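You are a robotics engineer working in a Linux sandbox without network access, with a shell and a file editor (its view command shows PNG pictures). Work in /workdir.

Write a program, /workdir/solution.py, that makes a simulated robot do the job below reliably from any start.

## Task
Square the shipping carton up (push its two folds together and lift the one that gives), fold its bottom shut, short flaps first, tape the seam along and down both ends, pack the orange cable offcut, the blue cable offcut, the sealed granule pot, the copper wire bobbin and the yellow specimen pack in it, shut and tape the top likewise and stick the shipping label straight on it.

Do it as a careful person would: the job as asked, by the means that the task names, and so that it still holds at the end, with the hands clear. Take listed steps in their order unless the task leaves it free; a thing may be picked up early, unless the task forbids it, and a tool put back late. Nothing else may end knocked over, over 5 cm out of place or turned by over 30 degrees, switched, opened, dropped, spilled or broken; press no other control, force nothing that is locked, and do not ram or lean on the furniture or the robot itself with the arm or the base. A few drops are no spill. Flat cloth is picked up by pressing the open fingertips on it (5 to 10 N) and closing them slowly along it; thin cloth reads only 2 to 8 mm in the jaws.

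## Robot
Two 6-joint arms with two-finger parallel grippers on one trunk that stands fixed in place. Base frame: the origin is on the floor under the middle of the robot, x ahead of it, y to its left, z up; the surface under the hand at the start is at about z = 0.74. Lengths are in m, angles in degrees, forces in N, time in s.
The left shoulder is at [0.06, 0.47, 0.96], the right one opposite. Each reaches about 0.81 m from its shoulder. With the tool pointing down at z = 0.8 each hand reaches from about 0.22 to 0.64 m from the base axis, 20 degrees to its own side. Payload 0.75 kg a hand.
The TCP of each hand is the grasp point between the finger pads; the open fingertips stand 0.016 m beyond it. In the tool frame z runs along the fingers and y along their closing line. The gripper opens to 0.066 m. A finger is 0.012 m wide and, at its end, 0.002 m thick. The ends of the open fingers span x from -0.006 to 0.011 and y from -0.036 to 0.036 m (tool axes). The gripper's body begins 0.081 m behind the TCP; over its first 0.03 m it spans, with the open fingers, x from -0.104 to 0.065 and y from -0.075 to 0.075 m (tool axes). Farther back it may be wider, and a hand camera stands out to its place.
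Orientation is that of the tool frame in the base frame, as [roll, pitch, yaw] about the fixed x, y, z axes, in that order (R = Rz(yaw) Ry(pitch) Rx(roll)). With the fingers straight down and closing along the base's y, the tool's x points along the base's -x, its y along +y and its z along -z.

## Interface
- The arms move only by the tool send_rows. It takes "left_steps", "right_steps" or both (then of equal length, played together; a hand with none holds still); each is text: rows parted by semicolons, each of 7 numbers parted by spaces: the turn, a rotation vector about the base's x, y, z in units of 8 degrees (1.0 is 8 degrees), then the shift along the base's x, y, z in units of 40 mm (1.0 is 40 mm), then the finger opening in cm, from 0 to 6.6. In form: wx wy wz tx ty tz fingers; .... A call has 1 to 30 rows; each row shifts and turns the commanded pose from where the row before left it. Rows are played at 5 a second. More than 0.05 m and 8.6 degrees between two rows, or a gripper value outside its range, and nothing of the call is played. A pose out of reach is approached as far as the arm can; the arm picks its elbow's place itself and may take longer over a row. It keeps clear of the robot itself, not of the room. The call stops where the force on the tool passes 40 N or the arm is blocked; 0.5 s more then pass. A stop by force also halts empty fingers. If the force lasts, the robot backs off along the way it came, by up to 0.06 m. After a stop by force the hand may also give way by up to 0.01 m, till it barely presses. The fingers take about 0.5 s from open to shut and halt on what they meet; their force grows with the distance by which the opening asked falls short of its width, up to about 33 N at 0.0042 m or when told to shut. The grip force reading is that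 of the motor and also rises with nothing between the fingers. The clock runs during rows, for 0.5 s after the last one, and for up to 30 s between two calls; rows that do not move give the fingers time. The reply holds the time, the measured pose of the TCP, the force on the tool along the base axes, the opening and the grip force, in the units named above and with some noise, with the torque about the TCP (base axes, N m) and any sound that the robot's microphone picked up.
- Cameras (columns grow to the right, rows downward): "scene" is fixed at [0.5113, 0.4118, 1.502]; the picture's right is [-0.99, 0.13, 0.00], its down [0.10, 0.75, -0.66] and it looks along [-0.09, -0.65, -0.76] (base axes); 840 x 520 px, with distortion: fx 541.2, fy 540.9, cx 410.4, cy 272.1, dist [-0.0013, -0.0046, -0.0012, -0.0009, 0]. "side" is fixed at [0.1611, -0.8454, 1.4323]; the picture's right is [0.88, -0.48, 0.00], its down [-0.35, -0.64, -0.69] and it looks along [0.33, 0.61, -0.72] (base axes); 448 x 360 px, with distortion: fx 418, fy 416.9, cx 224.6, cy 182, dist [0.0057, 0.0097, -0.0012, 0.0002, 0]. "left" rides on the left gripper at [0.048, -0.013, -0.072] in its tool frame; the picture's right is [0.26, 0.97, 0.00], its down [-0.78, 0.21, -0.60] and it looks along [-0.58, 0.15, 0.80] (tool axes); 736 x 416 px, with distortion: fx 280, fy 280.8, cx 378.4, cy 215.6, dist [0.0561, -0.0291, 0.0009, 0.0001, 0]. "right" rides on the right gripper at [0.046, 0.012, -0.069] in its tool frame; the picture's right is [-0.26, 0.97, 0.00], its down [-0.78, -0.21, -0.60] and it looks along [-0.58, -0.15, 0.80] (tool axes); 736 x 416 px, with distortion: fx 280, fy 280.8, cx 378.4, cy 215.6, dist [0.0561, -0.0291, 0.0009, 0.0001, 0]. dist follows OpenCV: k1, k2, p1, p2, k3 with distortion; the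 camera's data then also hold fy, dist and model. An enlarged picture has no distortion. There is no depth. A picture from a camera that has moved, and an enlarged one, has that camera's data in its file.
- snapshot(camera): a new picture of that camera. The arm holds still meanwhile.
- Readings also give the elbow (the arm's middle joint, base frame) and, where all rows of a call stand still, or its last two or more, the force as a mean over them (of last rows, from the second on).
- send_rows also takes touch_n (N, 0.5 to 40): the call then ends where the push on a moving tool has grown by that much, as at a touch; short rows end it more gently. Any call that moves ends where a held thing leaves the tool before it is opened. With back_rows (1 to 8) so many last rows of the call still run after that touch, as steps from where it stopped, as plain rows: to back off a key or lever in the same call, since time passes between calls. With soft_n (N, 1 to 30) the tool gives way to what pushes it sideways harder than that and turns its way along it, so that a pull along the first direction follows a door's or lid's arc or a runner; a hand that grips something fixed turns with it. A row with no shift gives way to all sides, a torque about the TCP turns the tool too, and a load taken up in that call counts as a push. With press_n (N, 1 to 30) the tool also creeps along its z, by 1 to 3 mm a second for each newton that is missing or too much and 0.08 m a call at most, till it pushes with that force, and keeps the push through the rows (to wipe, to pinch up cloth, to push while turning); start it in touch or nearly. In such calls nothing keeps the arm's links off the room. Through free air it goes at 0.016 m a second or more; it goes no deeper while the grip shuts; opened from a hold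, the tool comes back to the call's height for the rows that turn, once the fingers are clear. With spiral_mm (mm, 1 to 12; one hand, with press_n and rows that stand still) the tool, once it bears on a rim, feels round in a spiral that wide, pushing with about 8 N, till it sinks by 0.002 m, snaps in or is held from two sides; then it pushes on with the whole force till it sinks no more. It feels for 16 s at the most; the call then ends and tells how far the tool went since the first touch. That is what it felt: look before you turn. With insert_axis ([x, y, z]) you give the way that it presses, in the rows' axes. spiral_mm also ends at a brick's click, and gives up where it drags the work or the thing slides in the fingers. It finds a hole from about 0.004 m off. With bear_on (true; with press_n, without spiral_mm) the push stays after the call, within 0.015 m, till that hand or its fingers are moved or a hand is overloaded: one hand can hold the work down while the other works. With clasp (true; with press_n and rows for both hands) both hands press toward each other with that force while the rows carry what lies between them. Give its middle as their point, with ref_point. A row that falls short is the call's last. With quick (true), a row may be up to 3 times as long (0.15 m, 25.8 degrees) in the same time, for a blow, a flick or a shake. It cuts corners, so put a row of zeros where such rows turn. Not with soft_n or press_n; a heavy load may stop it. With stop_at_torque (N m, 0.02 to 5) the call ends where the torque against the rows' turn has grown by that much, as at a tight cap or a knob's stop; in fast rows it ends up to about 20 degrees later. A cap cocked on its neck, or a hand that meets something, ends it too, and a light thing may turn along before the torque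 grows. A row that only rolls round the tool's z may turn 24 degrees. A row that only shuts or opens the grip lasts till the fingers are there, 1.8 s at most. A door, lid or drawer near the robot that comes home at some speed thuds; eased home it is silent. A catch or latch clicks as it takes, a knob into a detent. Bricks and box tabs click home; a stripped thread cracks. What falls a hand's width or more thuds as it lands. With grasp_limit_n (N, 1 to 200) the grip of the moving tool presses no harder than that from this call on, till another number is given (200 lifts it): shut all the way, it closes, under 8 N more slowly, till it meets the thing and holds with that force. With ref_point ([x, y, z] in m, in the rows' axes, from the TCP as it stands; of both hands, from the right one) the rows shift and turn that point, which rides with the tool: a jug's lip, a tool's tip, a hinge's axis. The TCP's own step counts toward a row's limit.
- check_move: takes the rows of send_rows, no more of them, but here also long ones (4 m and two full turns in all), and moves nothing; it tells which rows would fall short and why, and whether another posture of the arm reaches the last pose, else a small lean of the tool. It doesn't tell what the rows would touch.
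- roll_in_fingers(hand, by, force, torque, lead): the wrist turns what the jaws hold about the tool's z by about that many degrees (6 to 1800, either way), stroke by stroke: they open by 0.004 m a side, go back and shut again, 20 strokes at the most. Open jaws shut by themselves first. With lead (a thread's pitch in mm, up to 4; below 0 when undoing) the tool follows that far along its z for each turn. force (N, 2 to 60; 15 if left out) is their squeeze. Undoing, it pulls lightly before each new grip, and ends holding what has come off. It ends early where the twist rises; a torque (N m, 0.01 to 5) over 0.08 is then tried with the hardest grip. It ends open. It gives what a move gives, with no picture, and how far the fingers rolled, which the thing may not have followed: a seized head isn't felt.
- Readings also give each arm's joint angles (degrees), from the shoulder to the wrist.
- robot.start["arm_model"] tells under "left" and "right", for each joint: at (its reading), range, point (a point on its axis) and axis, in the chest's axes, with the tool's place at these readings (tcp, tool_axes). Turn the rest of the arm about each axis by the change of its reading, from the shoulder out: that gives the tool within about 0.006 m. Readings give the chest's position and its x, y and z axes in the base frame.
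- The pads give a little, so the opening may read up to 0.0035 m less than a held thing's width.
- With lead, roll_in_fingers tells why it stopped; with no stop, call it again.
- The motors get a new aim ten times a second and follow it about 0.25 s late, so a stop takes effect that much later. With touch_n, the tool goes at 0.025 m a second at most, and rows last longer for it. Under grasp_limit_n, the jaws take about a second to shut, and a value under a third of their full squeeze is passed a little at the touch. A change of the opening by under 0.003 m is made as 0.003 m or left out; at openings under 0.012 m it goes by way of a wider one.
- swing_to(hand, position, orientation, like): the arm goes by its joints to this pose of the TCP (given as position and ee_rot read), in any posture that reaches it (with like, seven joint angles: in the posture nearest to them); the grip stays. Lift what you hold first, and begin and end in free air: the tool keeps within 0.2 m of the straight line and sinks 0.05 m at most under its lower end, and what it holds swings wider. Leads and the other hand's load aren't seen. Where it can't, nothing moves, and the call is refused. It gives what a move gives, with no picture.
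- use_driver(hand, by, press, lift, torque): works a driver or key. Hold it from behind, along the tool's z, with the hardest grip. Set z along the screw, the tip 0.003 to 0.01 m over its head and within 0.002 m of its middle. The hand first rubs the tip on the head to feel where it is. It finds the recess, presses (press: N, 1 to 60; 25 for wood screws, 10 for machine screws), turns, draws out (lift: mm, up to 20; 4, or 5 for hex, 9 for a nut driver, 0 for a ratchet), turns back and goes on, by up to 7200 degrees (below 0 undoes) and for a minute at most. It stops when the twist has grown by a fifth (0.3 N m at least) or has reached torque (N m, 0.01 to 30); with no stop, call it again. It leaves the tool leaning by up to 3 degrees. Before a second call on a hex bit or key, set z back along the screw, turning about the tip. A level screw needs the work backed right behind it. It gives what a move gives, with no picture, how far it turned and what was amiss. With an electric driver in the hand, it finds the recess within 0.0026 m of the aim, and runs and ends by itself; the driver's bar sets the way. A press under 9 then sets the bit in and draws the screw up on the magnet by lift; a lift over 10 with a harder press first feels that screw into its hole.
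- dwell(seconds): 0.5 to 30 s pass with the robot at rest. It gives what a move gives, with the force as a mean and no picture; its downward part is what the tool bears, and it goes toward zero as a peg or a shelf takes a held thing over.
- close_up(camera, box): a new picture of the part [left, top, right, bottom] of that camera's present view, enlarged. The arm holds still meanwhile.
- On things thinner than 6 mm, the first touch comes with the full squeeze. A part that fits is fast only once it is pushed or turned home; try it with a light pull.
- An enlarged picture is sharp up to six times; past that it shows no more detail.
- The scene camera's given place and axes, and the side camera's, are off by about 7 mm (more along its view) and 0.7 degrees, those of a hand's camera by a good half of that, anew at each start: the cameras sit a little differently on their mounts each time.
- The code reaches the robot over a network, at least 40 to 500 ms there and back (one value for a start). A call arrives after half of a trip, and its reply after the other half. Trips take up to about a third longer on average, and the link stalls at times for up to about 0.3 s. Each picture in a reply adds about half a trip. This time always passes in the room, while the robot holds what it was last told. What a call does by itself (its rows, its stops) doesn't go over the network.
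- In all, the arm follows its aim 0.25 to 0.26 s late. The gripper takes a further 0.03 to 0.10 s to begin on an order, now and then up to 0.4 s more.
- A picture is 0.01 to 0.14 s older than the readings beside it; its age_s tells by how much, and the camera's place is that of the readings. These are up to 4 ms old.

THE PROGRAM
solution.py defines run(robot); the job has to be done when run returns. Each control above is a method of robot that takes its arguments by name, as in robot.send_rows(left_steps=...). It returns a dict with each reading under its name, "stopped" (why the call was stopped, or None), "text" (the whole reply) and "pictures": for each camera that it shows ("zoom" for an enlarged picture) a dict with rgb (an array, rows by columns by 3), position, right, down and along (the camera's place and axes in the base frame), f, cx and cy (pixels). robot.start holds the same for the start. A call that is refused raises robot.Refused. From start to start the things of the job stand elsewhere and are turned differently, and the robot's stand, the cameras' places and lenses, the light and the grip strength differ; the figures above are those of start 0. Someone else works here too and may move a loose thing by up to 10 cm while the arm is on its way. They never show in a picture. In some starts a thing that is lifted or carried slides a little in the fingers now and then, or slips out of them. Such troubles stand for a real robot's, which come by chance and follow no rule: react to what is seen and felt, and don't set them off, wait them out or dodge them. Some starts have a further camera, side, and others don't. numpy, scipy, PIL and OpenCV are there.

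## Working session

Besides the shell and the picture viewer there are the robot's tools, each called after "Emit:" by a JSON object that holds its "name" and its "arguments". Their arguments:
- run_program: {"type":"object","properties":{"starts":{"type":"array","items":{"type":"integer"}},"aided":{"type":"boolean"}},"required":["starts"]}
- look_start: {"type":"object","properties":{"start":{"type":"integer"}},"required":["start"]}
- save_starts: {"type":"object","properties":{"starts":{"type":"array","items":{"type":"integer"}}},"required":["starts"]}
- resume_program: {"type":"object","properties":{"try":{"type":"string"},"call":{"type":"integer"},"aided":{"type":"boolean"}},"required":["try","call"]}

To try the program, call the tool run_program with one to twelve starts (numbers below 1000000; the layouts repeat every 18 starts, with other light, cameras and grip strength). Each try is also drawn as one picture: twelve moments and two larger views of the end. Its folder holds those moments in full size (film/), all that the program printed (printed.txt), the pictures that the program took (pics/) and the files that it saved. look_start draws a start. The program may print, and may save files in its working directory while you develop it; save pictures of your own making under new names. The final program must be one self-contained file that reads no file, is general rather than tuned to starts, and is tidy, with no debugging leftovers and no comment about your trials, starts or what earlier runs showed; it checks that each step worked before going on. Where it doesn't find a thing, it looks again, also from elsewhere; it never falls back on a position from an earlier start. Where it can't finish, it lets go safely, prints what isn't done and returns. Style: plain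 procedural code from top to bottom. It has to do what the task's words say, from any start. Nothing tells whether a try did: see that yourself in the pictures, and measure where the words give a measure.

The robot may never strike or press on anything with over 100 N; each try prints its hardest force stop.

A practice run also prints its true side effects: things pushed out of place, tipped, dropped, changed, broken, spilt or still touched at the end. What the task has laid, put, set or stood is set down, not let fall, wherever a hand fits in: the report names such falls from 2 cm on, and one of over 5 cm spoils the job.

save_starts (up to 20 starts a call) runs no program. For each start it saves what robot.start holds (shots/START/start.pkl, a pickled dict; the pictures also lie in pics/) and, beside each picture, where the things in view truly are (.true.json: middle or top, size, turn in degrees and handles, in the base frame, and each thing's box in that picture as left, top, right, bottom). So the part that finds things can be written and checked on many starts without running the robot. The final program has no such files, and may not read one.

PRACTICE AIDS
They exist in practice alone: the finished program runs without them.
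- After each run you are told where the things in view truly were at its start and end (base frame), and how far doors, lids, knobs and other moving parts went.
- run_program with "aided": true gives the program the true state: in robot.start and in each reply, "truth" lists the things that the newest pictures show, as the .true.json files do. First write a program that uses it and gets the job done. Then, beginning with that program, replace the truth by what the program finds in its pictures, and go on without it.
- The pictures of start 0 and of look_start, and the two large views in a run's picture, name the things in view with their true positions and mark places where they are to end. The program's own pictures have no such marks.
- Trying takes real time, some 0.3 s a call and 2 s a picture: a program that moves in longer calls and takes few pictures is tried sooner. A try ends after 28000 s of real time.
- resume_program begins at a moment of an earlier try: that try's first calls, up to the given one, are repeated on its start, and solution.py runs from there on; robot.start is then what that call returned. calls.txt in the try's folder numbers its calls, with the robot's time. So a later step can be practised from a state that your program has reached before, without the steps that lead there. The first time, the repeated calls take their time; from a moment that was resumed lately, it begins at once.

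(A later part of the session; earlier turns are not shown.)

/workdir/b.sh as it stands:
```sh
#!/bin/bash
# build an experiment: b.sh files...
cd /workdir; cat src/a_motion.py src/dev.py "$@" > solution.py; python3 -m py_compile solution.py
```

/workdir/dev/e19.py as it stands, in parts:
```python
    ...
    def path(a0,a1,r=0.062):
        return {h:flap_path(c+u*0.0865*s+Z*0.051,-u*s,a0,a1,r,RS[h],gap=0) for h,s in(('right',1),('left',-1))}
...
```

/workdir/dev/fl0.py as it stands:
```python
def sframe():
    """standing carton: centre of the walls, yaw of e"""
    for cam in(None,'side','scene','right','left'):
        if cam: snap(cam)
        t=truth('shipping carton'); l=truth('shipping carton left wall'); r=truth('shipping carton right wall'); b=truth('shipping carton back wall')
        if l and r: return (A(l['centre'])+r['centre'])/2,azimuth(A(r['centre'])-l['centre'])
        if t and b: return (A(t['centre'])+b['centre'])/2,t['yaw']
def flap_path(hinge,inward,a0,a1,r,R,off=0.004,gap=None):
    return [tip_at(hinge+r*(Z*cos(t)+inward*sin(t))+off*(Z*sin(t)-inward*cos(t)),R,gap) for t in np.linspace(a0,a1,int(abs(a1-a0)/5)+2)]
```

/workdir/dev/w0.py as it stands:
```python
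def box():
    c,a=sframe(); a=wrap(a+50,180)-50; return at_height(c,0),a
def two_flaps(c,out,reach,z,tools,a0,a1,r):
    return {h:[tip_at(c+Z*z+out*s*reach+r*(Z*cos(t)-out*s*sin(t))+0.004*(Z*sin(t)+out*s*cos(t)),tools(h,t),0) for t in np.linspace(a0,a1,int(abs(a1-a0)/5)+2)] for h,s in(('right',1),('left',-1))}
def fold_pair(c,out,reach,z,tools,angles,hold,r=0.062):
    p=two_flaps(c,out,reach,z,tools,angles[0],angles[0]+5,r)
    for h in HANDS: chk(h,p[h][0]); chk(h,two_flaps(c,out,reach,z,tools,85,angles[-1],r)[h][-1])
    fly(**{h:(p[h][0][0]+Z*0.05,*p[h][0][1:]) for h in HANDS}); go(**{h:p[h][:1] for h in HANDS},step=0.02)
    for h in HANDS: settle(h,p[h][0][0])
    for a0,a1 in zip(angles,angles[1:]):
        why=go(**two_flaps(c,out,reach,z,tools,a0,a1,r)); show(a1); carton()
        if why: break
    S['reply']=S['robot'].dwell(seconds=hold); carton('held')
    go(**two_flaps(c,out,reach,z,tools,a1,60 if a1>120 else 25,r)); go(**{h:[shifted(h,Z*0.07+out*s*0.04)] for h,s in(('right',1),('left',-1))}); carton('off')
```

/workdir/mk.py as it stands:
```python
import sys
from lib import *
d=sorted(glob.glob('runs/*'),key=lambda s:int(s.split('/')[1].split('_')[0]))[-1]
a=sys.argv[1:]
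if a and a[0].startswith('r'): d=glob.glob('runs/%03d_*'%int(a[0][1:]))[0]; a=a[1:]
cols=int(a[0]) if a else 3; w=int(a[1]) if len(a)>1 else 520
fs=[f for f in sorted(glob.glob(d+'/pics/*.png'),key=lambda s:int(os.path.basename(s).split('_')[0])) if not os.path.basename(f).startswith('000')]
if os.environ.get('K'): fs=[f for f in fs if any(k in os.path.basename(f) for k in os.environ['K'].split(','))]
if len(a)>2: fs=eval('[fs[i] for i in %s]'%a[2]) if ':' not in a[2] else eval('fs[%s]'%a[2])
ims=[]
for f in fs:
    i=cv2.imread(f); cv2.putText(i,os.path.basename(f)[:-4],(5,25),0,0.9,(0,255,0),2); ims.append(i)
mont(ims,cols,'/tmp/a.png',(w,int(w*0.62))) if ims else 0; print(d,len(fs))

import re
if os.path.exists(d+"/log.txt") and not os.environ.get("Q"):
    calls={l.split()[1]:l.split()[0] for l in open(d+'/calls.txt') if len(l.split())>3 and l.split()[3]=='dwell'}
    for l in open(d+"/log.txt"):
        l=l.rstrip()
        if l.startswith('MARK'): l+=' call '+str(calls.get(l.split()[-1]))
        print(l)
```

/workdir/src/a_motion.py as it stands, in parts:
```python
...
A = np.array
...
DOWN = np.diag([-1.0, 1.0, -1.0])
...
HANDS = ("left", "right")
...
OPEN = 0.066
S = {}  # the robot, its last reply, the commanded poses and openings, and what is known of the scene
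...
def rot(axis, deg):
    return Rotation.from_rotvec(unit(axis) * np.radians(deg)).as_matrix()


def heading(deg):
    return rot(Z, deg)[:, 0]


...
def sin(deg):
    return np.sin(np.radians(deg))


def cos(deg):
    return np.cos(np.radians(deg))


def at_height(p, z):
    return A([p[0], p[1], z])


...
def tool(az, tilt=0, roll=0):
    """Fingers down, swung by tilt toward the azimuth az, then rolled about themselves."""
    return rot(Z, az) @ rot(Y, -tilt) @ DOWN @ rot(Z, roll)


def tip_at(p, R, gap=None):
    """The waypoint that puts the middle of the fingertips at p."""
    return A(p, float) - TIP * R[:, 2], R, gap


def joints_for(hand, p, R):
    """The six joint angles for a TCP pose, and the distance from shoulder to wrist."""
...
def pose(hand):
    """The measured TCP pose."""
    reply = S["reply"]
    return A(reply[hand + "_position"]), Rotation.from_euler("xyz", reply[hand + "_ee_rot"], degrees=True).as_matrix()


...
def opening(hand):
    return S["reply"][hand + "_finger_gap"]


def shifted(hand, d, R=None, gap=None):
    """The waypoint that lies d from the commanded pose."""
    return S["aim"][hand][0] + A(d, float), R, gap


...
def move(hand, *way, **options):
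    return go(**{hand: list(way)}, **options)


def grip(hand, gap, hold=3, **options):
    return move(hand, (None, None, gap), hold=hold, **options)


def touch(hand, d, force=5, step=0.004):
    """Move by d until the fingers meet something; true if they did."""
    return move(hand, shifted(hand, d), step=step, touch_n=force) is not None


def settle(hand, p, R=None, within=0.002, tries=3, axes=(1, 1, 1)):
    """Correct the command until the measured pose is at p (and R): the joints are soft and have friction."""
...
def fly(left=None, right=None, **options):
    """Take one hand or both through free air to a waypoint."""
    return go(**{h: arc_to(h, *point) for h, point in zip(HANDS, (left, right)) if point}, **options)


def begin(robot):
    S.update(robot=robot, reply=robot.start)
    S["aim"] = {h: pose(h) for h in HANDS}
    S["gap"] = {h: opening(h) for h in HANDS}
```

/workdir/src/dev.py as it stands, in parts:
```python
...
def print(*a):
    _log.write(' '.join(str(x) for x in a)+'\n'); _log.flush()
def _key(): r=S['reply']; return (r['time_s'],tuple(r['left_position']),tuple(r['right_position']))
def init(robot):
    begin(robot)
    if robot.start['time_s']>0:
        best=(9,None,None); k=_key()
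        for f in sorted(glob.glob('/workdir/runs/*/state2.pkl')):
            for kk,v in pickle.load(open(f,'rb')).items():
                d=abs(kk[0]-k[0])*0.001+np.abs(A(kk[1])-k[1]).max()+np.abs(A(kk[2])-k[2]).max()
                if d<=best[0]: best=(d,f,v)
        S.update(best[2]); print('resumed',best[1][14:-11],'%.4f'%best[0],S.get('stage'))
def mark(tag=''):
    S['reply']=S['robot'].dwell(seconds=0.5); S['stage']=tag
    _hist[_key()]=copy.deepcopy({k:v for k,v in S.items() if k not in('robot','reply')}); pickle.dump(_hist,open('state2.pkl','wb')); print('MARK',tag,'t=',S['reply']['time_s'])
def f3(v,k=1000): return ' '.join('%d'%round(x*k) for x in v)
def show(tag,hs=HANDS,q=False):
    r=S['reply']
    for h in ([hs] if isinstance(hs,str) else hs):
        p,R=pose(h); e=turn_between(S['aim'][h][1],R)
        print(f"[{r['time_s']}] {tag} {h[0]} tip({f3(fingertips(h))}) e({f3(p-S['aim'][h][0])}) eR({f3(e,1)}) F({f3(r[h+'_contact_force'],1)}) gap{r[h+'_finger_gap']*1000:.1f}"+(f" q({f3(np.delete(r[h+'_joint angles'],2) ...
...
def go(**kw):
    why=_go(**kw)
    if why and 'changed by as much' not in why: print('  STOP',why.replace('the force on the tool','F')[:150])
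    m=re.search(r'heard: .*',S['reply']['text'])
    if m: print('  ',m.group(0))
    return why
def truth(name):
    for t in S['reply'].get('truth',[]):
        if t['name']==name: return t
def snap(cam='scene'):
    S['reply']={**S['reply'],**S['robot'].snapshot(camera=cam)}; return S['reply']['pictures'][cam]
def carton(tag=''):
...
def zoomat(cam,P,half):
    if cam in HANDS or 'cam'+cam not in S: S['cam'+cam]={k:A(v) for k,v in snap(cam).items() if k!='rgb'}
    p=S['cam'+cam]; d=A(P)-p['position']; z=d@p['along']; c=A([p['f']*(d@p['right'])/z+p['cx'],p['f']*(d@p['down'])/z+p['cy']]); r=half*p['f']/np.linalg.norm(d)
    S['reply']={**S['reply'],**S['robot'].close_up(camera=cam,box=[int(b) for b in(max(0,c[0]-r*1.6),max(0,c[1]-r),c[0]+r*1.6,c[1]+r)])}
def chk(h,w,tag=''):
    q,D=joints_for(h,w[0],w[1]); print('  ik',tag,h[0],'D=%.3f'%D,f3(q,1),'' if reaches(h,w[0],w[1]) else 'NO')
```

View /tmp/a.png

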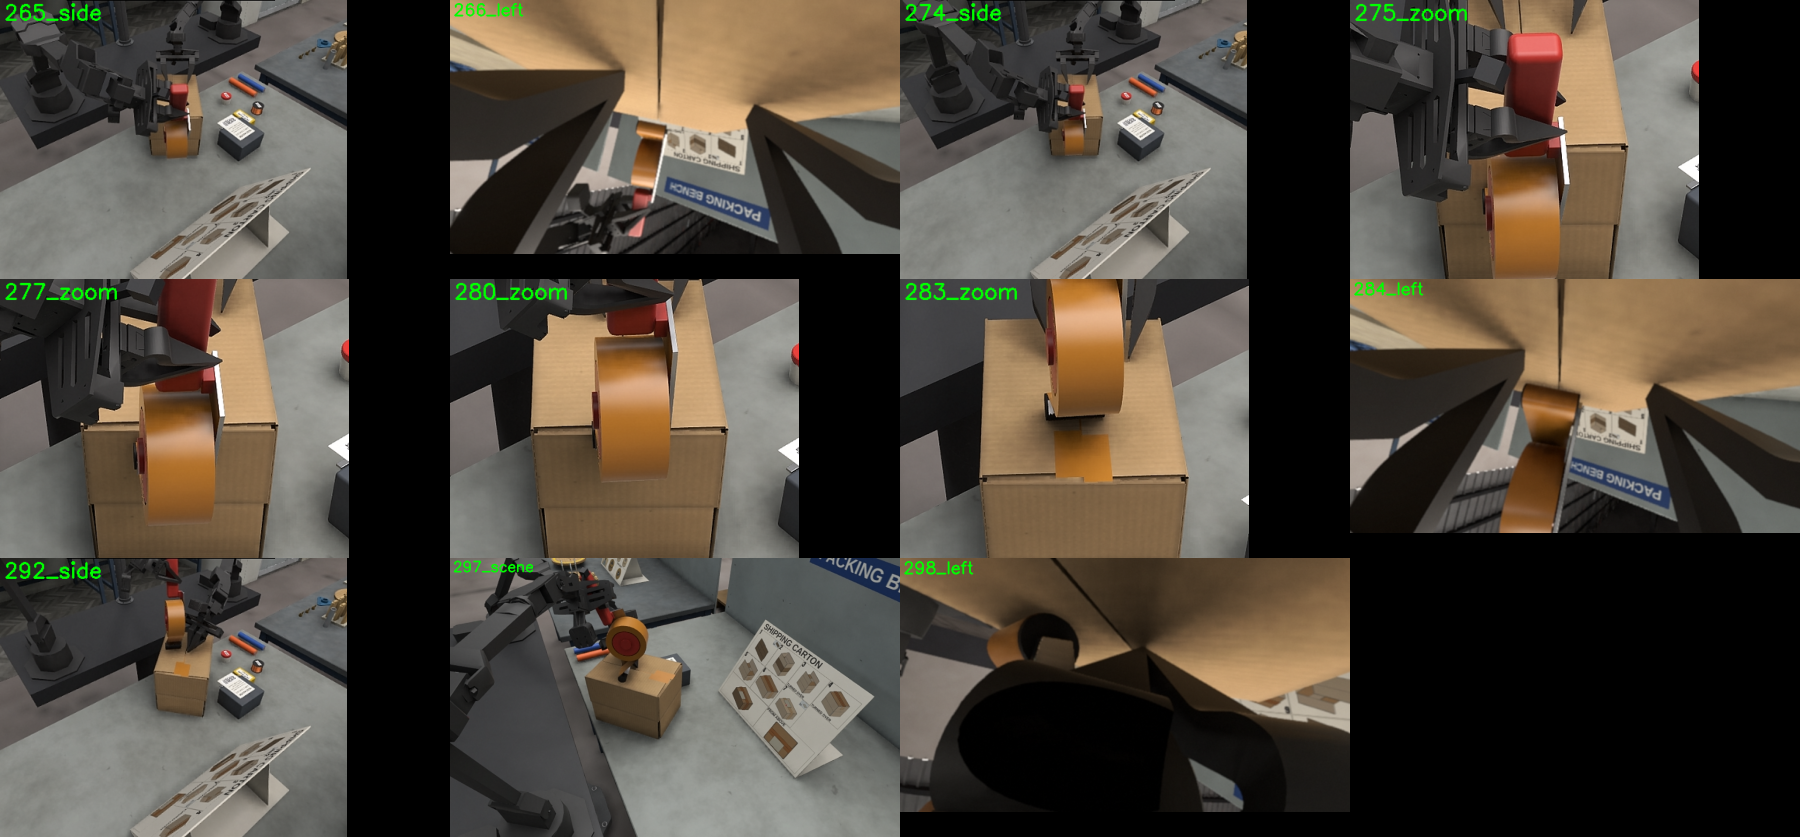

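```bash
cd /workdir; cat > /tmp/opt.py <<'EOF'
import sys,pickle; sys.path.insert(0,'/workdir'); exec(open('/workdir/src/a_motion.py').read())
st=pickle.load(open('/workdir/shots/14/start.pkl','rb'))
for h in HANDS:
    m=st['arm_model'][h]; print(h,[j['range'] for j in m['joints']] if 'joints' in m else m)
def gp(P,tr,phi,a,grip=0.2,roll=0):
    u=-Z*cos(phi)+tr*sin(phi); v=-tr*cos(phi)-Z*sin(phi); G=rot(Y,a)@DOWN
    M=np.stack([u,v,np.cross(u,v)],1); return P-M@A([grip,-0.0335,-0.008]),M@G.T@rot(Z,roll)
for a in(15,35):
 for psi in (140,130):
  print(a,psi)
  tr=heading(psi); c=A([0.375,-0.15,0.929])
  for s,h,phi in((-0.13,-0.05,70),(-0.13,-0.05,50),(-0.13,0,50),(-0.1,0,20),(0,0,0),(0.1,0,-30),(0.13,0,-60),(0.13,-0.05,-60),(0.13,-0.05,-80)):
    w=gp(c+tr*s+Z*h,tr,phi,a,roll=180); q,D=joints_for('right',*w); print('  ',s,h,phi,q.round(),'%.3f'%D,w[0].round(2))
EOF
python3 /tmp/opt.py; grep -i -h "heard" runs/032_start14/*.txt | head
```

```text
left {'at': [61.18, 21.88, 0.0, 62.48, 0.05, 96.42, 61.09], 'range': [[-175.0, 175.0], [-104.0, 70.0], [0.0, 0.0], [2.0, 178.0], [-175.0, 175.0], [-105.0, 126.0], [-175.0, 175.0]], 'point': [[0.06, 0.47, -0.048], [0.06, 0.47, 0.0], [0.06, 0.47, 0.0], [0.1405, 0.3236, 0.2562], [0.2365, 0.1492, 0.2759], [0.2845, 0.0621, 0.2857], [0.2837, 0.0633, 0.181]], 'axis': [[0.0, 0.0, -1.0], [0.8761, 0.4821, 0.0], [0.0, 0.0, 0.0], [0.8761, 0.4821, 0.0], [-0.4797, 0.8719, -0.0983], [0.8762, 0.482, -0.0008], [0.0072, -0.0115, 0.9999]], 'slides': [False, False, False, False, False, False, False], 'tcp': [0.2831, 0.0644, 0.086], 'tool_axes': [[-1.0, 0.0008, 0.0065], [0.0009, 0.9999, 0.0115], [-0.0065, 0.0115, -0.9999]]}
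right {'at': [30.93, 2.81, 0.0, 95.8, 0.0, 82.09, 30.81], 'range': [[-175.0, 175.0], [-104.0, 70.0], [0.0, 0.0], [2.0, 178.0], [-175.0, 175.0], [-105.0, 126.0], [-175.0, 175.0]], 'point': [[0.06, -0.47, -0.0481], [0.06, -0.47, 0.0], [0.06, -0.47, 0.0], [0.1236, -0.4319, 0.2967], [0.2933, -0.3302, 0.2668], [0.3781, -0.2794, 0.2518], [0.377, -0.28, 0.1471]], 'axis': [[0.0, 0.0, 1.0], [-0.514, 0.8578, 0.0], [0.0, 0.0, 0.0], [-0.514, 0.8578, 0.0], [0.8481, 0.5082, -0.1497], [-0.514, 0.8578, 0.0], [-0.0105, -0.0063, -0.9999]], 'slides': [False, False, False, False, False, False, False], 'tcp': [0.376, -0.2806, 0.0521], 'tool_axes': [[-1.0, -0.0013, 0.0097], [-0.0013, 1.0, -0.0063], [-0.0097, -0.0063, -0.9999]]}
15 140
   -0.13 -0.05 70 [ -9.  45.  86.  97.  74. -60.] 0.482 [ 0.62 -0.37  0.92]
   -0.13 -0.05 50 [ -7.  31.  93.  94.  67. -73.] 0.456 [ 0.6  -0.35  0.98]
   -0.13 0 50 [ -7.  26.  91.  91.  67. -65.] 0.465 [ 0.6  -0.35  1.03]
   -0.1 0 20 [  4.   2. 108.  89.  49. -84.] 0.403 [ 0.52 -0.28  1.11]
   0 0 0 [ 34. -17. 123.  92.  15. -96.] 0.338 [ 0.4  -0.18  1.13]
   0.1 0 -30 [ 83.  -9. 119. -94.  40.  75.] 0.358 [ 0.24 -0.05  1.12]
   0.13 0 -60 [100.  13. 107. -98.  63.  60.] 0.404 [0.15 0.03 1.06]
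   0.13 -0.05 -60 [ 100.   19.  111. -102.   65.   69.] 0.392 [0.15 0.03 1.01]
   0.13 -0.05 -80 [ 104.   33.  104. -104.   74.   59.] 0.417 [0.12 0.05 0.95]
15 130
   -0.13 -0.05 70 [-14.  36. 104. 104.  72. -71.] 0.417 [ 0.58 -0.41  0.92]
   -0.13 -0.05 50 [-11.  22. 110. 102.  63. -82.] 0.393 [ 0.56 -0.39  0.98]
   -0.13 0 50 [-11.  16. 108.  98.  62. -72.] 0.403 [ 0.56 -0.39  1.03]
   -0.1 0 20 [  5.  -7. 119.  94.  39. -87.] 0.359 [ 0.5  -0.31  1.11]
   0 0 0 [  42.  -19.  125. -113.    2.  114.] 0.331 [ 0.39 -0.18  1.13]
   0.1 0 -30 [ 84.  -0. 109. -89.  50.  73.] 0.399 [ 0.26 -0.02  1.12]
   0.13 0 -60 [ 97.  24.  91. -92.  69.  53.] 0.464 [0.18 0.06 1.06]
   0.13 -0.05 -60 [ 97.  28.  94. -95.  69.  61.] 0.454 [0.18 0.06 1.01]
   0.13 -0.05 -80 [ 99.  42.  86. -98.  76.  48.] 0.482 [0.16 0.09 0.95]
35 140
   -0.13 -0.05 70 [-10.  54.  62.  79.  88. -43.] 0.547 [ 0.62 -0.37  0.92]
   -0.13 -0.05 50 [ -7.  37.  74.  71.  78. -53.] 0.518 [ 0.6  -0.35  0.98]
   -0.13 0 50 [ -7.  34.  69.  70.  81. -45.] 0.530 [ 0.6  -0.35  1.03]
   -0.1 0 20 [  5.   6.  91.  56.  59. -54.] 0.464 [ 0.52 -0.28  1.11]
   0 0 0 [ 36. -14. 108.  21.  33. -26.] 0.402 [ 0.4  -0.18  1.13]
   0.1 0 -30 [ 85.  -4. 102. -59.  55.  44.] 0.424 [ 0.24 -0.05  1.12]
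   0.13 0 -60 [102.  21.  89. -76.  78.  43.] 0.472 [0.15 0.03 1.06]
   0.13 -0.05 -60 [102.  25.  93. -78.  76.  51.] 0.458 [0.15 0.03 1.01]
   0.13 -0.05 -80 [105.  42.  85. -85.  86.  45.] 0.485 [0.12 0.05 0.95]
35 130
   -0.13 -0.05 70 [-15.  42.  86.  82.  82. -54.] 0.481 [ 0.58 -0.41  0.92]
   -0.13 -0.05 50 [-12.  26.  94.  75.  71. -60.] 0.455 [ 0.56 -0.39  0.98]
   -0.13 0 50 [-12.  22.  90.  73.  73. -52.] 0.468 [ 0.56 -0.39  1.03]
   -0.1 0 20 [  5.  -3. 103.  55.  51. -50.] 0.422 [ 0.5  -0.31  1.11]
   0 0 0 [ 42. -16. 110.  -3.  31.   4.] 0.395 [ 0.39 -0.18  1.13]
   0.1 0 -30 [ 85.   6.  91. -60.  64.  47.] 0.465 [ 0.26 -0.02  1.12]
   0.13 0 -60 [ 97.  34.  68. -74.  85.  36.] 0.532 [0.18 0.06 1.06]
   0.13 -0.05 -60 [ 97.  37.  73. -75.  83.  44.] 0.520 [0.18 0.06 1.01]
   0.13 -0.05 -80 [100.  54.  61. -83.  92.  33.] 0.550 [0.16 0.09 0.95]
```

```bash
cd /workdir; python3 - <<'EOF'
s=open('src/dev.py').read()
s=s.replace("def init(robot):\n    begin(robot)\n","""class _R:
    def __init__(s,r): s._r=r; s.start=r.start; s.Refused=r.Refused
    def __getattr__(s,n):
        f=getattr(s._r,n)
        def g(**k):
            r=f(**k); m=re.search(r'heard: .*',r.get('text',''))
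            if m: print('    ~',m.group(0)[7:90])
            return r
        return g
def init(robot):
    begin(_R(robot))
""")
s=s.replace("""    m=re.search(r'heard: .*',S['reply']['text'])
    if m: print('  ',m.group(0))
    return why""","    return why")
open('src/dev.py','w').write(s)
EOF
cat > dev/gun1.py <<'EOF'
ROLLER=A([0.235,-0.0335,0])
def gunrel(quiet=False):
    for cam in('side','right','scene'):
        if truth('red tape gun') is None: snap(cam)
    t=truth('red tape gun'); p,R=pose('right'); R=R@rot(Z,180)
    h=R.T@(A(t['handles'][0])-p); d=R.T@(A(t['centre'])-A(t['handles'][0]))
    a=np.degrees(np.arctan2(d[2],-d[0])); s=np.degrees(np.arcsin(d[1]/np.linalg.norm(d)))-10.3
    G=rot(Y,a)@DOWN@rot(Z,s)
    if not quiet: print('   G a=%.1f side=%.1f h'%(a,s),f3(h))
    return rot(Z,180)@h,rot(Z,180)@G
def gunpose(P,trav,phi):
    h,G=S['gun']
    u=-Z*cos(phi)+trav*sin(phi); v=-trav*cos(phi)-Z*sin(phi)
    R=np.stack([u,v,np.cross(u,v)],1)@G.T
    return (A(P)-R@(h+G@ROLLER),R)
def pickgun(hc,yaw,a=25,du=0.035):
    u=heading(yaw); R=tool(yaw,a,180); g=hc+u*du-Z*0.008; chk('right',(g,R))
    fly(right=(g-R[:,2]*0.08,R,0.05)); snap('right'); move('right',(g+Z*0.012,R),step=0.01); settle('right',g+Z*0.012); touch('right',-Z*0.04); show('table','right'); move('right',shifted('right',Z*0.012),step=0.004)
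    grip('right',0,hold=4)
    move('right',shifted('right',Z*0.10,tool(yaw,35,180)),step=0.005,turn=1); move('right',shifted('right',Z*0.1),step=0.01,hold=2); show('up','right')
def where(top=0.929):
    h,G=gunrel(True); p,R=pose('right'); r=p+R@(h+G@ROLLER); c,a=box(); d=r-at_height(c,top); u=R@G[:,0]; w=R@G[:,2]
    print('      roller s=%.0f n=%.0f h=%.0f phi=%.0f lean=%.0f skew=%.0f a=%.0f | box'%(d@heading(a)*1e3,d@heading(a+90)*1e3,d[2]*1e3,np.degrees(np.arctan2(-u@heading(a),-u[2])),np.degrees(np.arcsin(w[2])),np.degrees(np.arcsin(w@heading(a))),np.degrees(np.arctan2(G[2,0],G[0,0]))),f3(c[:2]),'%.0f'%a,'| e',f3((p-S['aim']['right'][0])@rot(Z,a)),'F',f3(A(S['reply']['right_contact_force'])@rot(Z,a),1),'M',f3(A(S['reply']['right_moment'])@rot(Z,a),100),'gap %.1f'%(opening('right')*1e3))
EOF
cat > dev/e24.py <<'EOF'
def run(robot):
    init(robot); snap('side')
    fly(right=(A([0.38,-0.66,0.97]),tool(0),0.066)); snap('right'); t=truth('red tape gun')
    pickgun(A(t['handles'][0]),t['yaw']); S['gun']=gunrel()
    c,a=box(); top=at_height(c,0.929); e=heading(a); n=heading(a+90); tr=-e; P=lambda s,h:top+e*s+Z*h
    RL=tool(a,48); w=tip_at(top-e*0.07+Z*0.08,RL,OPEN); fly(left=w); settle('left',w[0])
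    move('left',tip_at(top-e*0.07-Z*0.032,RL),step=0.005,hold=1); show('hold','left'); carton()
    c,a=box(); top=at_height(c,0.929); e=heading(a); n=heading(a+90); tr=-e
    def roll(tag,s,h,phi,step=0.004,pic=None,**k):
        w=gunpose(P(s,h)+S.get('off',0),tr,phi); why=move('right',w,step=step,turn=2,hold=1,**k); print(tag); where()
        if pic: zoomat(pic,P(0.11,-0.02),0.08)
    w=gunpose(P(0.175,0.03),tr,55); chk('right',w); move('right',shifted('right',Z*0.1),step=0.02); fly(right=w,step=0.02,turn=4); S['gun']=gunrel(); snap('left')
    w=gunpose(P(0.16,-0.05),tr,55); move('right',w,step=0.01); settle('right',w[0]); S['off']=S['aim']['right'][0]-w[0]; print(f3(S['off'])); where(); mark('outside')
    roll('wall',0.115,-0.05,55); roll('wall2',0.105,-0.05,58); roll('up',0.105,-0.025,58); roll('up2',0.105,-0.005,58); snap('scene')
    roll('edge',0.115,0.005,45); roll('corner',0.105,-0.015,30); roll('top',0.04,-0.020,0,pic='side'); snap('left'); mark('top')
EOF
./b.sh dev/fl0.py dev/gun1.py dev/w0.py dev/e24.py
```

```text
(no output)
```

Emit:
{"name": "resume_program", "arguments": {"try": "030_start14", "call": 188, "aided": true}}

```text
start 14: the program ran to its end; ended at 541 s after 36 calls; force stops 0; side effects: ship carton back bottom is still touched; ship carton front bottom is still touched; ship gun is still touched; picture: runs/033_start14/film.png
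truly, at the start (base frame, m): shipping carton middle [0.44, -0.215, 0.742], turned -90.0 degrees; orange cable offcut middle [0.375, -0.04, 0.754], turned 0.0 degrees; shipping carton inside top [0.395, -0.215, 0.828], turned -90.0 degrees; blue cable offcut middle [0.375, 0.02, 0.752], turned 0.0 degrees; sealed granule pot middle [0.378, 0.122, 0.76], turned 159.0 degrees; copper wire bobbin middle [0.504, 0.208, 0.758], turned 161.0 degrees; yellow specimen pack middle [0.51, 0.115, 0.754], turned -90.0 degrees; shipping label middle [0.56, 0.0, 0.815], turned -90.0 degrees; shipping carton front bottom flap middle [0.346, -0.215, 0.742], turned to 0.0 degrees (shut 90.0, open 0.0); shipping carton left bottom flap middle [0.35, -0.18, 0.749], turned to 0.0 degrees (shut 90.0, open 0.0); shipping carton back bottom flap middle [0.346, -0.385, 0.752], turned to 0.0 degrees (shut 90.0, open 0.0); shipping carton left wall middle [0.44, -0.18, 0.749], turned to 2.0 degrees (shut 90.0, open 0.0); shipping carton back wall middle [0.44, -0.385, 0.752], turned to 178.0 degrees (shut 90.0, open 0.0); shipping carton right bottom flap middle [0.35, -0.42, 0.745], turned to -0.0 degrees (shut 90.0, open 0.0); shipping carton right wall middle [0.44, -0.42, 0.745], turned to 2.0 degrees (shut 90.0, open 0.0); shipping carton front top flap middle [0.534, -0.215, 0.742], turned to 0.0 degrees (shut 90.0, open 0.0)
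truly, at the end (base frame, m): shipping carton middle [0.322, -0.207, 0.876], turned -40.0 degrees; orange cable offcut middle [0.359, 0.279, 0.754], turned 1.0 degrees; shipping carton inside top [0.377, -0.141, 0.921], turned -40.0 degrees; blue cable offcut middle [0.36, 0.339, 0.752], turned 0.0 degrees; sealed granule pot middle [0.377, 0.148, 0.76], turned 165.0 degrees; copper wire bobbin middle [0.504, 0.208, 0.758], turned 161.0 degrees; yellow specimen pack middle [0.51, 0.115, 0.754], turned -90.0 degrees; shipping label middle [0.56, 0.0, 0.815], turned -90.0 degrees; shipping carton left bottom flap middle [0.318, -0.094, 0.923], turned to 90.7 degrees (shut 90.0, open 0.0); shipping carton back bottom flap middle [0.41, -0.111, 0.927], turned to 90.3 degrees (shut 90.0, open 0.0); shipping carton front bottom flap middle [0.35, -0.174, 0.927], turned to 90.3 degrees (shut 90.0, open 0.0); shipping carton left wall middle [0.286, -0.065, 0.876], turned to 87.7 degrees (shut 90.0, open 0.0); red tape gun middle [0.411, -0.25, 1.112], turned -146.0 degrees; shipping carton back wall middle [0.438, -0.078, 0.876], turned to 92.3 degrees (shut 90.0, open 0.0); shipping carton right bottom flap middle [0.442, -0.192, 0.921], turned to 92.7 degrees (shut 90.0, open 0.0); shipping carton left top flap middle [0.288, -0.067, 0.787], turned to 3.8 degrees (shut 90.0, open 0.0)
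truly, parts that move: shipping carton front bottom flap turns from 90 (shut) to 0 (open) degrees: 0 at the start, -1.3 to 90.3 on the way, 90.3 at the end; shipping carton left bottom flap turns from 90 (shut) to 0 (open) degrees: 0 at the start, 0 to 149.6 on the way, 90.7 at the end; shipping carton back bottom flap turns from 90 (shut) to 0 (open) degrees: 0 at the start, 0 to 90.4 on the way, 90.3 at the end; shipping carton left wall turns from 90 (shut) to 0 (open) degrees: 2 at the start, 2 to 89.7 on the way, 87.7 at the end; shipping carton back wall turns from 90 (shut) to 0 (open) degrees: 178 at the start, 90.3 to 178 on the way, 92.3 at the end; shipping carton right bottom flap turns from 90 (shut) to 0 (open) degrees: -0 at the start, -0 to 152.4 on the way, 92.7 at the end; shipping carton right wall turns from 90 (shut) to 0 (open) degrees: 2 at the start, 2 to 89.7 on the way, 88.4 at the end; shipping carton front top flap turns from 90 (shut) to 0 (open) degrees: 0 at the start, -3.1 to 0 on the way, -3.1 at the end
```

```bash
cd /workdir; python3 mk.py 4 450 1:
```

```text
runs/033_start14 7
resumed 030_start14 0.0002 longs
  ik  r D=0.331 -38 26 125 58 22 79
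[473.1] table r tip(410 -655 743) e(-1 1 0) eR(1 1 0) F(-3 1 5) gap49.6
[483.9] up r tip(411 -655 940) e(-1 1 -16) eR(2 3 1) F(0 0 -9) gap21.8
   G a=53.9 side=0.3 h 8 -4 -29
[496.2] hold l tip(345 -107 935) e(7 -9 38) eR(-1 -2 -1) F(0 -5 19) gap65.9
   T  C(332 -211 876) yaw-37 tilt90 W=88 bb=90 fb=90 lb=91 rb=93 lt=4
  ik  r D=0.687 -5 64 11 66 111 -16 NO
  STOP right hand out of reach, approached as far as the arm can: row 22 (row 22: the arm is stretched; short by 0.007 m and 3.0 degrees)
   G a=55.9 side=3.7 h 1 -3 -25
  STOP right hand out of reach, approached as far as the arm can: row 1 (row 1: the arm is stretched; short by 0.009 m and 2.0 degrees)
  STOP right hand out of reach, approached as far as the arm can: row 2 (row 2: the arm is stretched; short by 0.007 m and 0.0 degrees)
-50 -57 67
      roller s=143 n=-19 h=34 phi=64 lean=19 skew=-19 a=53 | box 386 -144 -37 | e 0 0 0 F -3 -1 -2 M 2 -47 -15 gap 21.8
MARK outside t= 512.7 call 211
wall
      roller s=100 n=-80 h=11 phi=62 lean=2 skew=2 a=54 | box 386 -144 -37 | e 0 0 -16 F 7 3 -2 M 5 66 17 gap 22.0
wall2
      roller s=101 n=-85 h=14 phi=63 lean=3 skew=6 a=52 | box 380 -142 -40 | e 4 -2 -12 F -3 -5 -5 M 3 -7 17 gap 21.8
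  STOP right hand out of reach, approached as far as the arm can: row 7 (row 7: the arm is stretched; short by 0.005 m and 0.0 degrees)
up
      roller s=107 n=-78 h=37 phi=59 lean=2 skew=6 a=52 | box 380 -142 -40 | e 0 0 0 F -4 -2 -3 M 11 -41 -21 gap 21.8
  STOP right hand out of reach, approached as far as the arm can: row 3 (row 3: the arm is stretched; short by 0.005 m and 0.0 degrees)
up2
      roller s=108 n=-78 h=36 phi=60 lean=3 skew=6 a=52 | box 380 -142 -40 | e 0 0 0 F 3 1 -7 M 12 -20 10 gap 21.8
  STOP right hand out of reach, approached as far as the arm can: row 6 (row 6: the arm is stretched; short by 0.005 m and 1.0 degrees)
edge
      roller s=105 n=-79 h=53 phi=59 lean=2 skew=7 a=51 | box 380 -142 -40 | e 0 0 0 F -2 -2 -2 M 10 -41 -20 gap 21.8
corner
      roller s=106 n=-82 h=40 phi=32 lean=5 skew=6 a=52 | box 380 -142 -40 | e 5 5 -18 F 13 9 2 M 9 -3 15 gap 21.8
top
      roller s=40 n=-81 h=44 phi=1 lean=6 skew=4 a=53 | box 380 -142 -40 | e 2 10 -10 F 5 8 3 M -12 22 10 gap 21.8
MARK top t= 540.9 call 224
```

View /tmp/a.png

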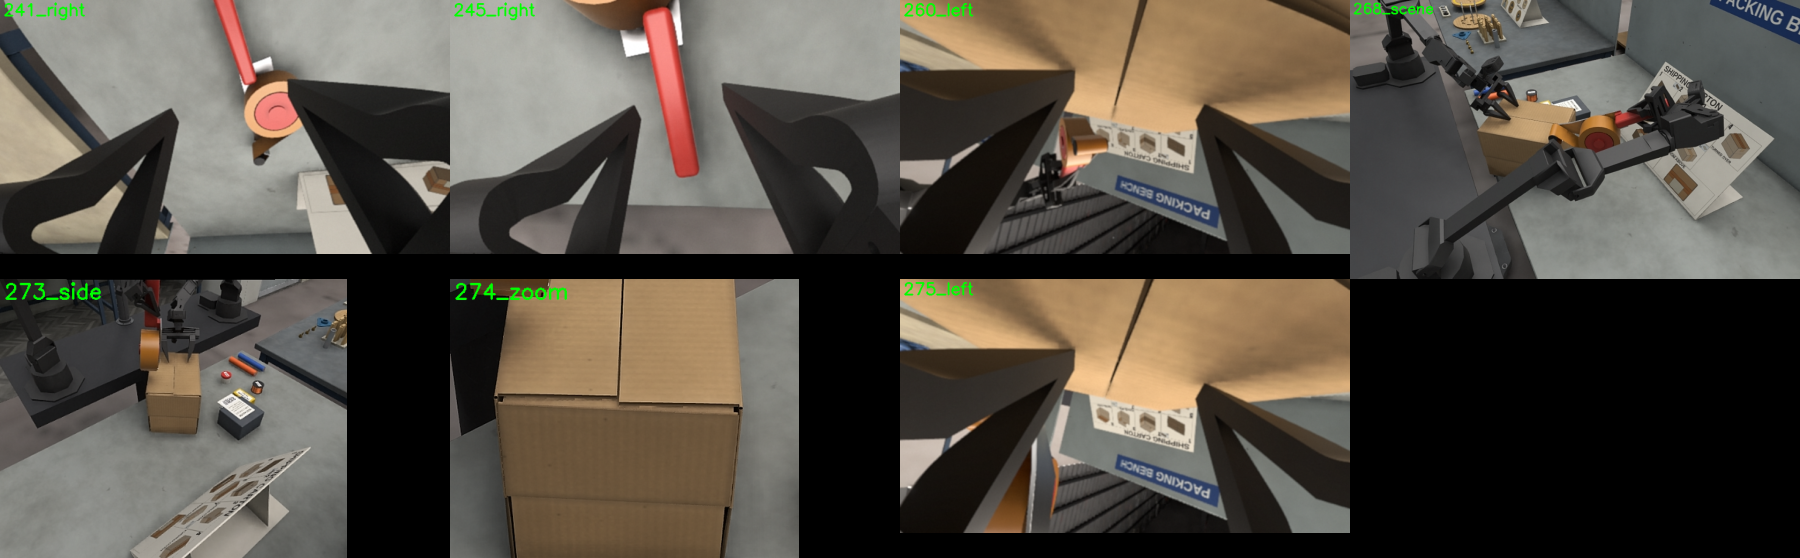

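```bash
cd /workdir; python3 - <<'EOF'
s=open('dev/gun1.py').read()
s=s.replace("a=25,du=0.035","a=25,du=0.052")
open('dev/gun1.py','w').write(s)
s=open('dev/e24.py').read()
s=s.replace("    c,a=box(); top=at_height(c,0.929); e=heading(a); n=heading(a+90); tr=-e\n    def roll","""    c,a=box(); top=at_height(c,0.929); e=heading(a); n=heading(a+90); tr=-e; mark('holding')
    F=max([f for f in range(20,61,5) if joints_for('right',*gunpose(P(0.16,0.02),tr,f))[1]<0.585] or [0]); print('phi',F)
    if F<35: return
    def roll""")
s=s.replace("tr,55)","tr,F)").replace("-0.05,55)","-0.05,F)").replace(",58)",",F+3)").replace("0.005,45)","0.005,F-10)").replace("P(0.175,0.03)","P(0.165,0.0)")
open('dev/e24.py','w').write(s)
EOF
./b.sh dev/fl0.py dev/gun1.py dev/w0.py dev/e24.py
```

```text
(no output)
```

Emit:
{"name": "resume_program", "arguments": {"try": "030_start14", "call": 188, "aided": true}}

```text
start 14: the program ran to its end; ended at 500 s after 19 calls; force stops 0; side effects: ship carton back bottom is still touched; ship carton front bottom is still touched; ship gun is still touched; picture: runs/034_start14/film.png
truly, at the start (base frame, m): shipping carton middle [0.44, -0.215, 0.742], turned -90.0 degrees; orange cable offcut middle [0.375, -0.04, 0.754], turned 0.0 degrees; shipping carton inside top [0.395, -0.215, 0.828], turned -90.0 degrees; blue cable offcut middle [0.375, 0.02, 0.752], turned 0.0 degrees; sealed granule pot middle [0.378, 0.122, 0.76], turned 159.0 degrees; copper wire bobbin middle [0.504, 0.208, 0.758], turned 161.0 degrees; yellow specimen pack middle [0.51, 0.115, 0.754], turned -90.0 degrees; shipping label middle [0.56, 0.0, 0.815], turned -90.0 degrees; shipping carton front bottom flap middle [0.346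, -0.215, 0.742], turned to 0.0 degrees (shut 90.0, open 0.0); shipping carton left bottom flap middle [0.35, -0.18, 0.749], turned to 0.0 degrees (shut 90.0, open 0.0); shipping carton back bottom flap middle [0.346, -0.385, 0.752], turned to 0.0 degrees (shut 90.0, open 0.0); shipping carton left wall middle [0.44, -0.18, 0.749], turned to 2.0 degrees (shut 90.0, open 0.0); shipping carton back wall middle [0.44, -0.385, 0.752], turned to 178.0 degrees (shut 90.0, open 0.0); shipping carton right bottom flap middle [0.35, -0.42, 0.745], turned to -0.0 degrees (shut 90.0, open 0.0); shipping carton right wall middle [0.44, -0.42, 0.745], turned to 2.0 degrees (shut 90.0, open 0.0); shipping carton front top flap middle [0.534, -0.215, 0.742], turned to 0.0 degrees (shut 90.0, open 0.0)
truly, at the end (base frame, m): shipping carton middle [0.332, -0.211, 0.876], turned -37.0 degrees; orange cable offcut middle [0.359, 0.279, 0.754], turned 1.0 degrees; shipping carton inside top [0.384, -0.142, 0.921], turned -37.0 degrees; blue cable offcut middle [0.36, 0.339, 0.752], turned 0.0 degrees; sealed granule pot middle [0.377, 0.148, 0.76], turned 165.0 degrees; copper wire bobbin middle [0.504, 0.208, 0.758], turned 161.0 degrees; yellow specimen pack middle [0.51, 0.115, 0.754], turned -90.0 degrees; shipping label middle [0.56, 0.0, 0.815], turned -90.0 degrees; shipping carton left bottom flap middle [0.323, -0.098, 0.923], turned to 90.7 degrees (shut 90.0, open 0.0); shipping carton back bottom flap middle [0.416, -0.111, 0.927], turned to 90.3 degrees (shut 90.0, open 0.0); red tape gun middle [0.469, -0.634, 0.957], turned 12.0 degrees; shipping carton front bottom flap middle [0.358, -0.177, 0.927], turned to 90.1 degrees (shut 90.0, open 0.0); shipping carton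 left wall middle [0.29, -0.07, 0.876], turned to 87.9 degrees (shut 90.0, open 0.0); shipping carton back wall middle [0.442, -0.076, 0.876], turned to 92.1 degrees (shut 90.0, open 0.0); shipping carton right bottom flap middle [0.451, -0.19, 0.921], turned to 92.7 degrees (shut 90.0, open 0.0); shipping carton left top flap middle [0.292, -0.072, 0.787], turned to 3.8 degrees (shut 90.0, open 0.0)
truly, parts that move: shipping carton front bottom flap turns from 90 (shut) to 0 (open) degrees: 0 at the start, 0 to 90.1 on the way, 90.1 at the end; shipping carton left bottom flap turns from 90 (shut) to 0 (open) degrees: 0 at the start, 0 to 90.7 on the way, 90.7 at the end; shipping carton back bottom flap turns from 90 (shut) to 0 (open) degrees: 0 at the start, 0 to 90.3 on the way, 90.3 at the end; shipping carton left wall turns from 90 (shut) to 0 (open) degrees: 2 at the start, 2 to 88.4 on the way, 87.9 at the end; shipping carton back wall turns from 90 (shut) to 0 (open) degrees: 178 at the start, 91.6 to 178 on the way, 92.1 at the end; shipping carton right bottom flap turns from 90 (shut) to 0 (open) degrees: -0 at the start, -0 to 92.8 on the way, 92.7 at the end; shipping carton right wall turns from 90 (shut) to 0 (open) degrees: 2 at the start, 2 to 88.4 on the way, 88.4 at the end; shipping carton front top flap turns from 90 (shut) to 0 (open) degrees: 0 at the start, 0 to 0 on the way, 0 at the end
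```

```bash
cd /workdir; python3 mk.py 3 450 -3:
```

```text
runs/034_start14 3
resumed 030_start14 0.0002 longs
  ik  r D=0.343 -36 27 122 55 22 84
[474.4] table r tip(430 -654 743) e(-2 1 0) eR(1 1 0) F(1 1 0) gap49.8
[485.2] up r tip(430 -653 940) e(-3 1 -16) eR(2 3 1) F(0 0 -10) gap21.8
   G a=48.8 side=0.3 h 21 -4 -42
[498.5] hold l tip(344 -107 935) e(6 -10 38) eR(-1 -2 -1) F(2 -4 19) gap65.9
   T  C(332 -211 876) yaw-37 tilt90 W=88 bb=90 fb=90 lb=91 rb=93 lt=4
MARK holding t= 499.7 call 207
phi 0
```

View /tmp/a.png

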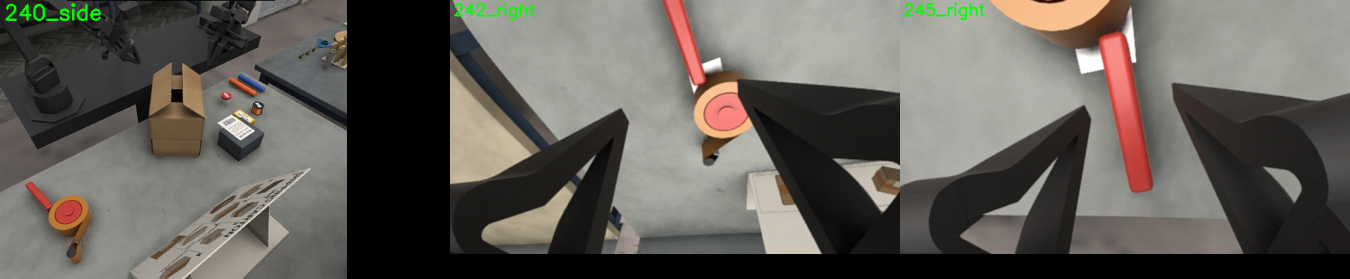

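```bash
cd /workdir; cat > /tmp/opt.py <<'EOF'
import sys,pickle; sys.path.insert(0,'/workdir'); exec(open('/workdir/src/a_motion.py').read())
def gunR(wa,phi,lean):
    w=heading(wa)*cos(lean)+Z*sin(lean); dn=heading(wa)*sin(lean)-Z*cos(lean); tr=heading(wa-90)
    u=dn*cos(phi)+tr*sin(phi); return np.stack([u,np.cross(w,u),w],1)
G=rot(Z,180)@rot(Y,28)@DOWN
for yaw,p0 in((10,(0.42,-0.655)),(-15,(0.45,-0.6)),(30,(0.45,-0.7))):
  print(yaw)
  for wa,lean,p in[(yaw,90,(*p0,0.76)),(yaw,60,(0.41,-0.63,0.85)),(yaw-10,32,(0.38,-0.6,0.92)),(-30,28,(0.39,-0.58,0.97)),(-60,18,(0.42,-0.54,1.02)),(-95,8,(0.46,-0.48,1.06)),(-130,0,(0.5,-0.4,1.08))]:
    R=gunR(wa,0,lean)@G.T; q,D=joints_for('right',A(p),R); print('  ',wa,lean,q.round(),'%.3f'%D)
EOF
python3 /tmp/opt.py
```

```text
10
   10 90 [-37.  27. 124.  67.  22.  71.] 0.336
   10 60 [-24.  18. 108.  -1.  55. 147.] 0.401
   0 32 [-17.  22.  93.  -9.  94. 164.] 0.459
   -30 28 [ -21.   22.   83.    5.  108. -171.] 0.490
   -60 18 [ -24.   23.   76.   27.  116. -140.] 0.512
   -95 8 [ -24.   14.   88.   51.   98. -111.] 0.475
   -130 0 [-11.  -2. 110.  67.  57. -93.] 0.396
-15
   -15 90 [-19.  26. 128. 123.   2.  53.] 0.318
   -15 60 [-24.  18. 108.  -0.  56. 171.] 0.402
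   -25 32 [ -23.   23.   91.    1.   96. -178.] 0.465
   -30 28 [ -21.   22.   83.    5.  108. -171.] 0.490
   -60 18 [ -24.   23.   76.   27.  116. -140.] 0.512
   -95 8 [ -24.   14.   88.   51.   98. -111.] 0.475
   -130 0 [-11.  -2. 110.  67.  57. -93.] 0.396
30
   30 90 [-42.  36. 105.  45.  39.  73.] 0.415
   30 60 [-24.  18. 109.  -2.  55. 127.] 0.399
   20 32 [-13.  19.  97. -16.  90. 151.] 0.445
   -30 28 [ -21.   22.   83.    5.  108. -171.] 0.490
   -60 18 [ -24.   23.   76.   27.  116. -140.] 0.512
   -95 8 [ -24.   14.   88.   51.   98. -111.] 0.475
   -130 0 [-11.  -2. 110.  67.  57. -93.] 0.396
```

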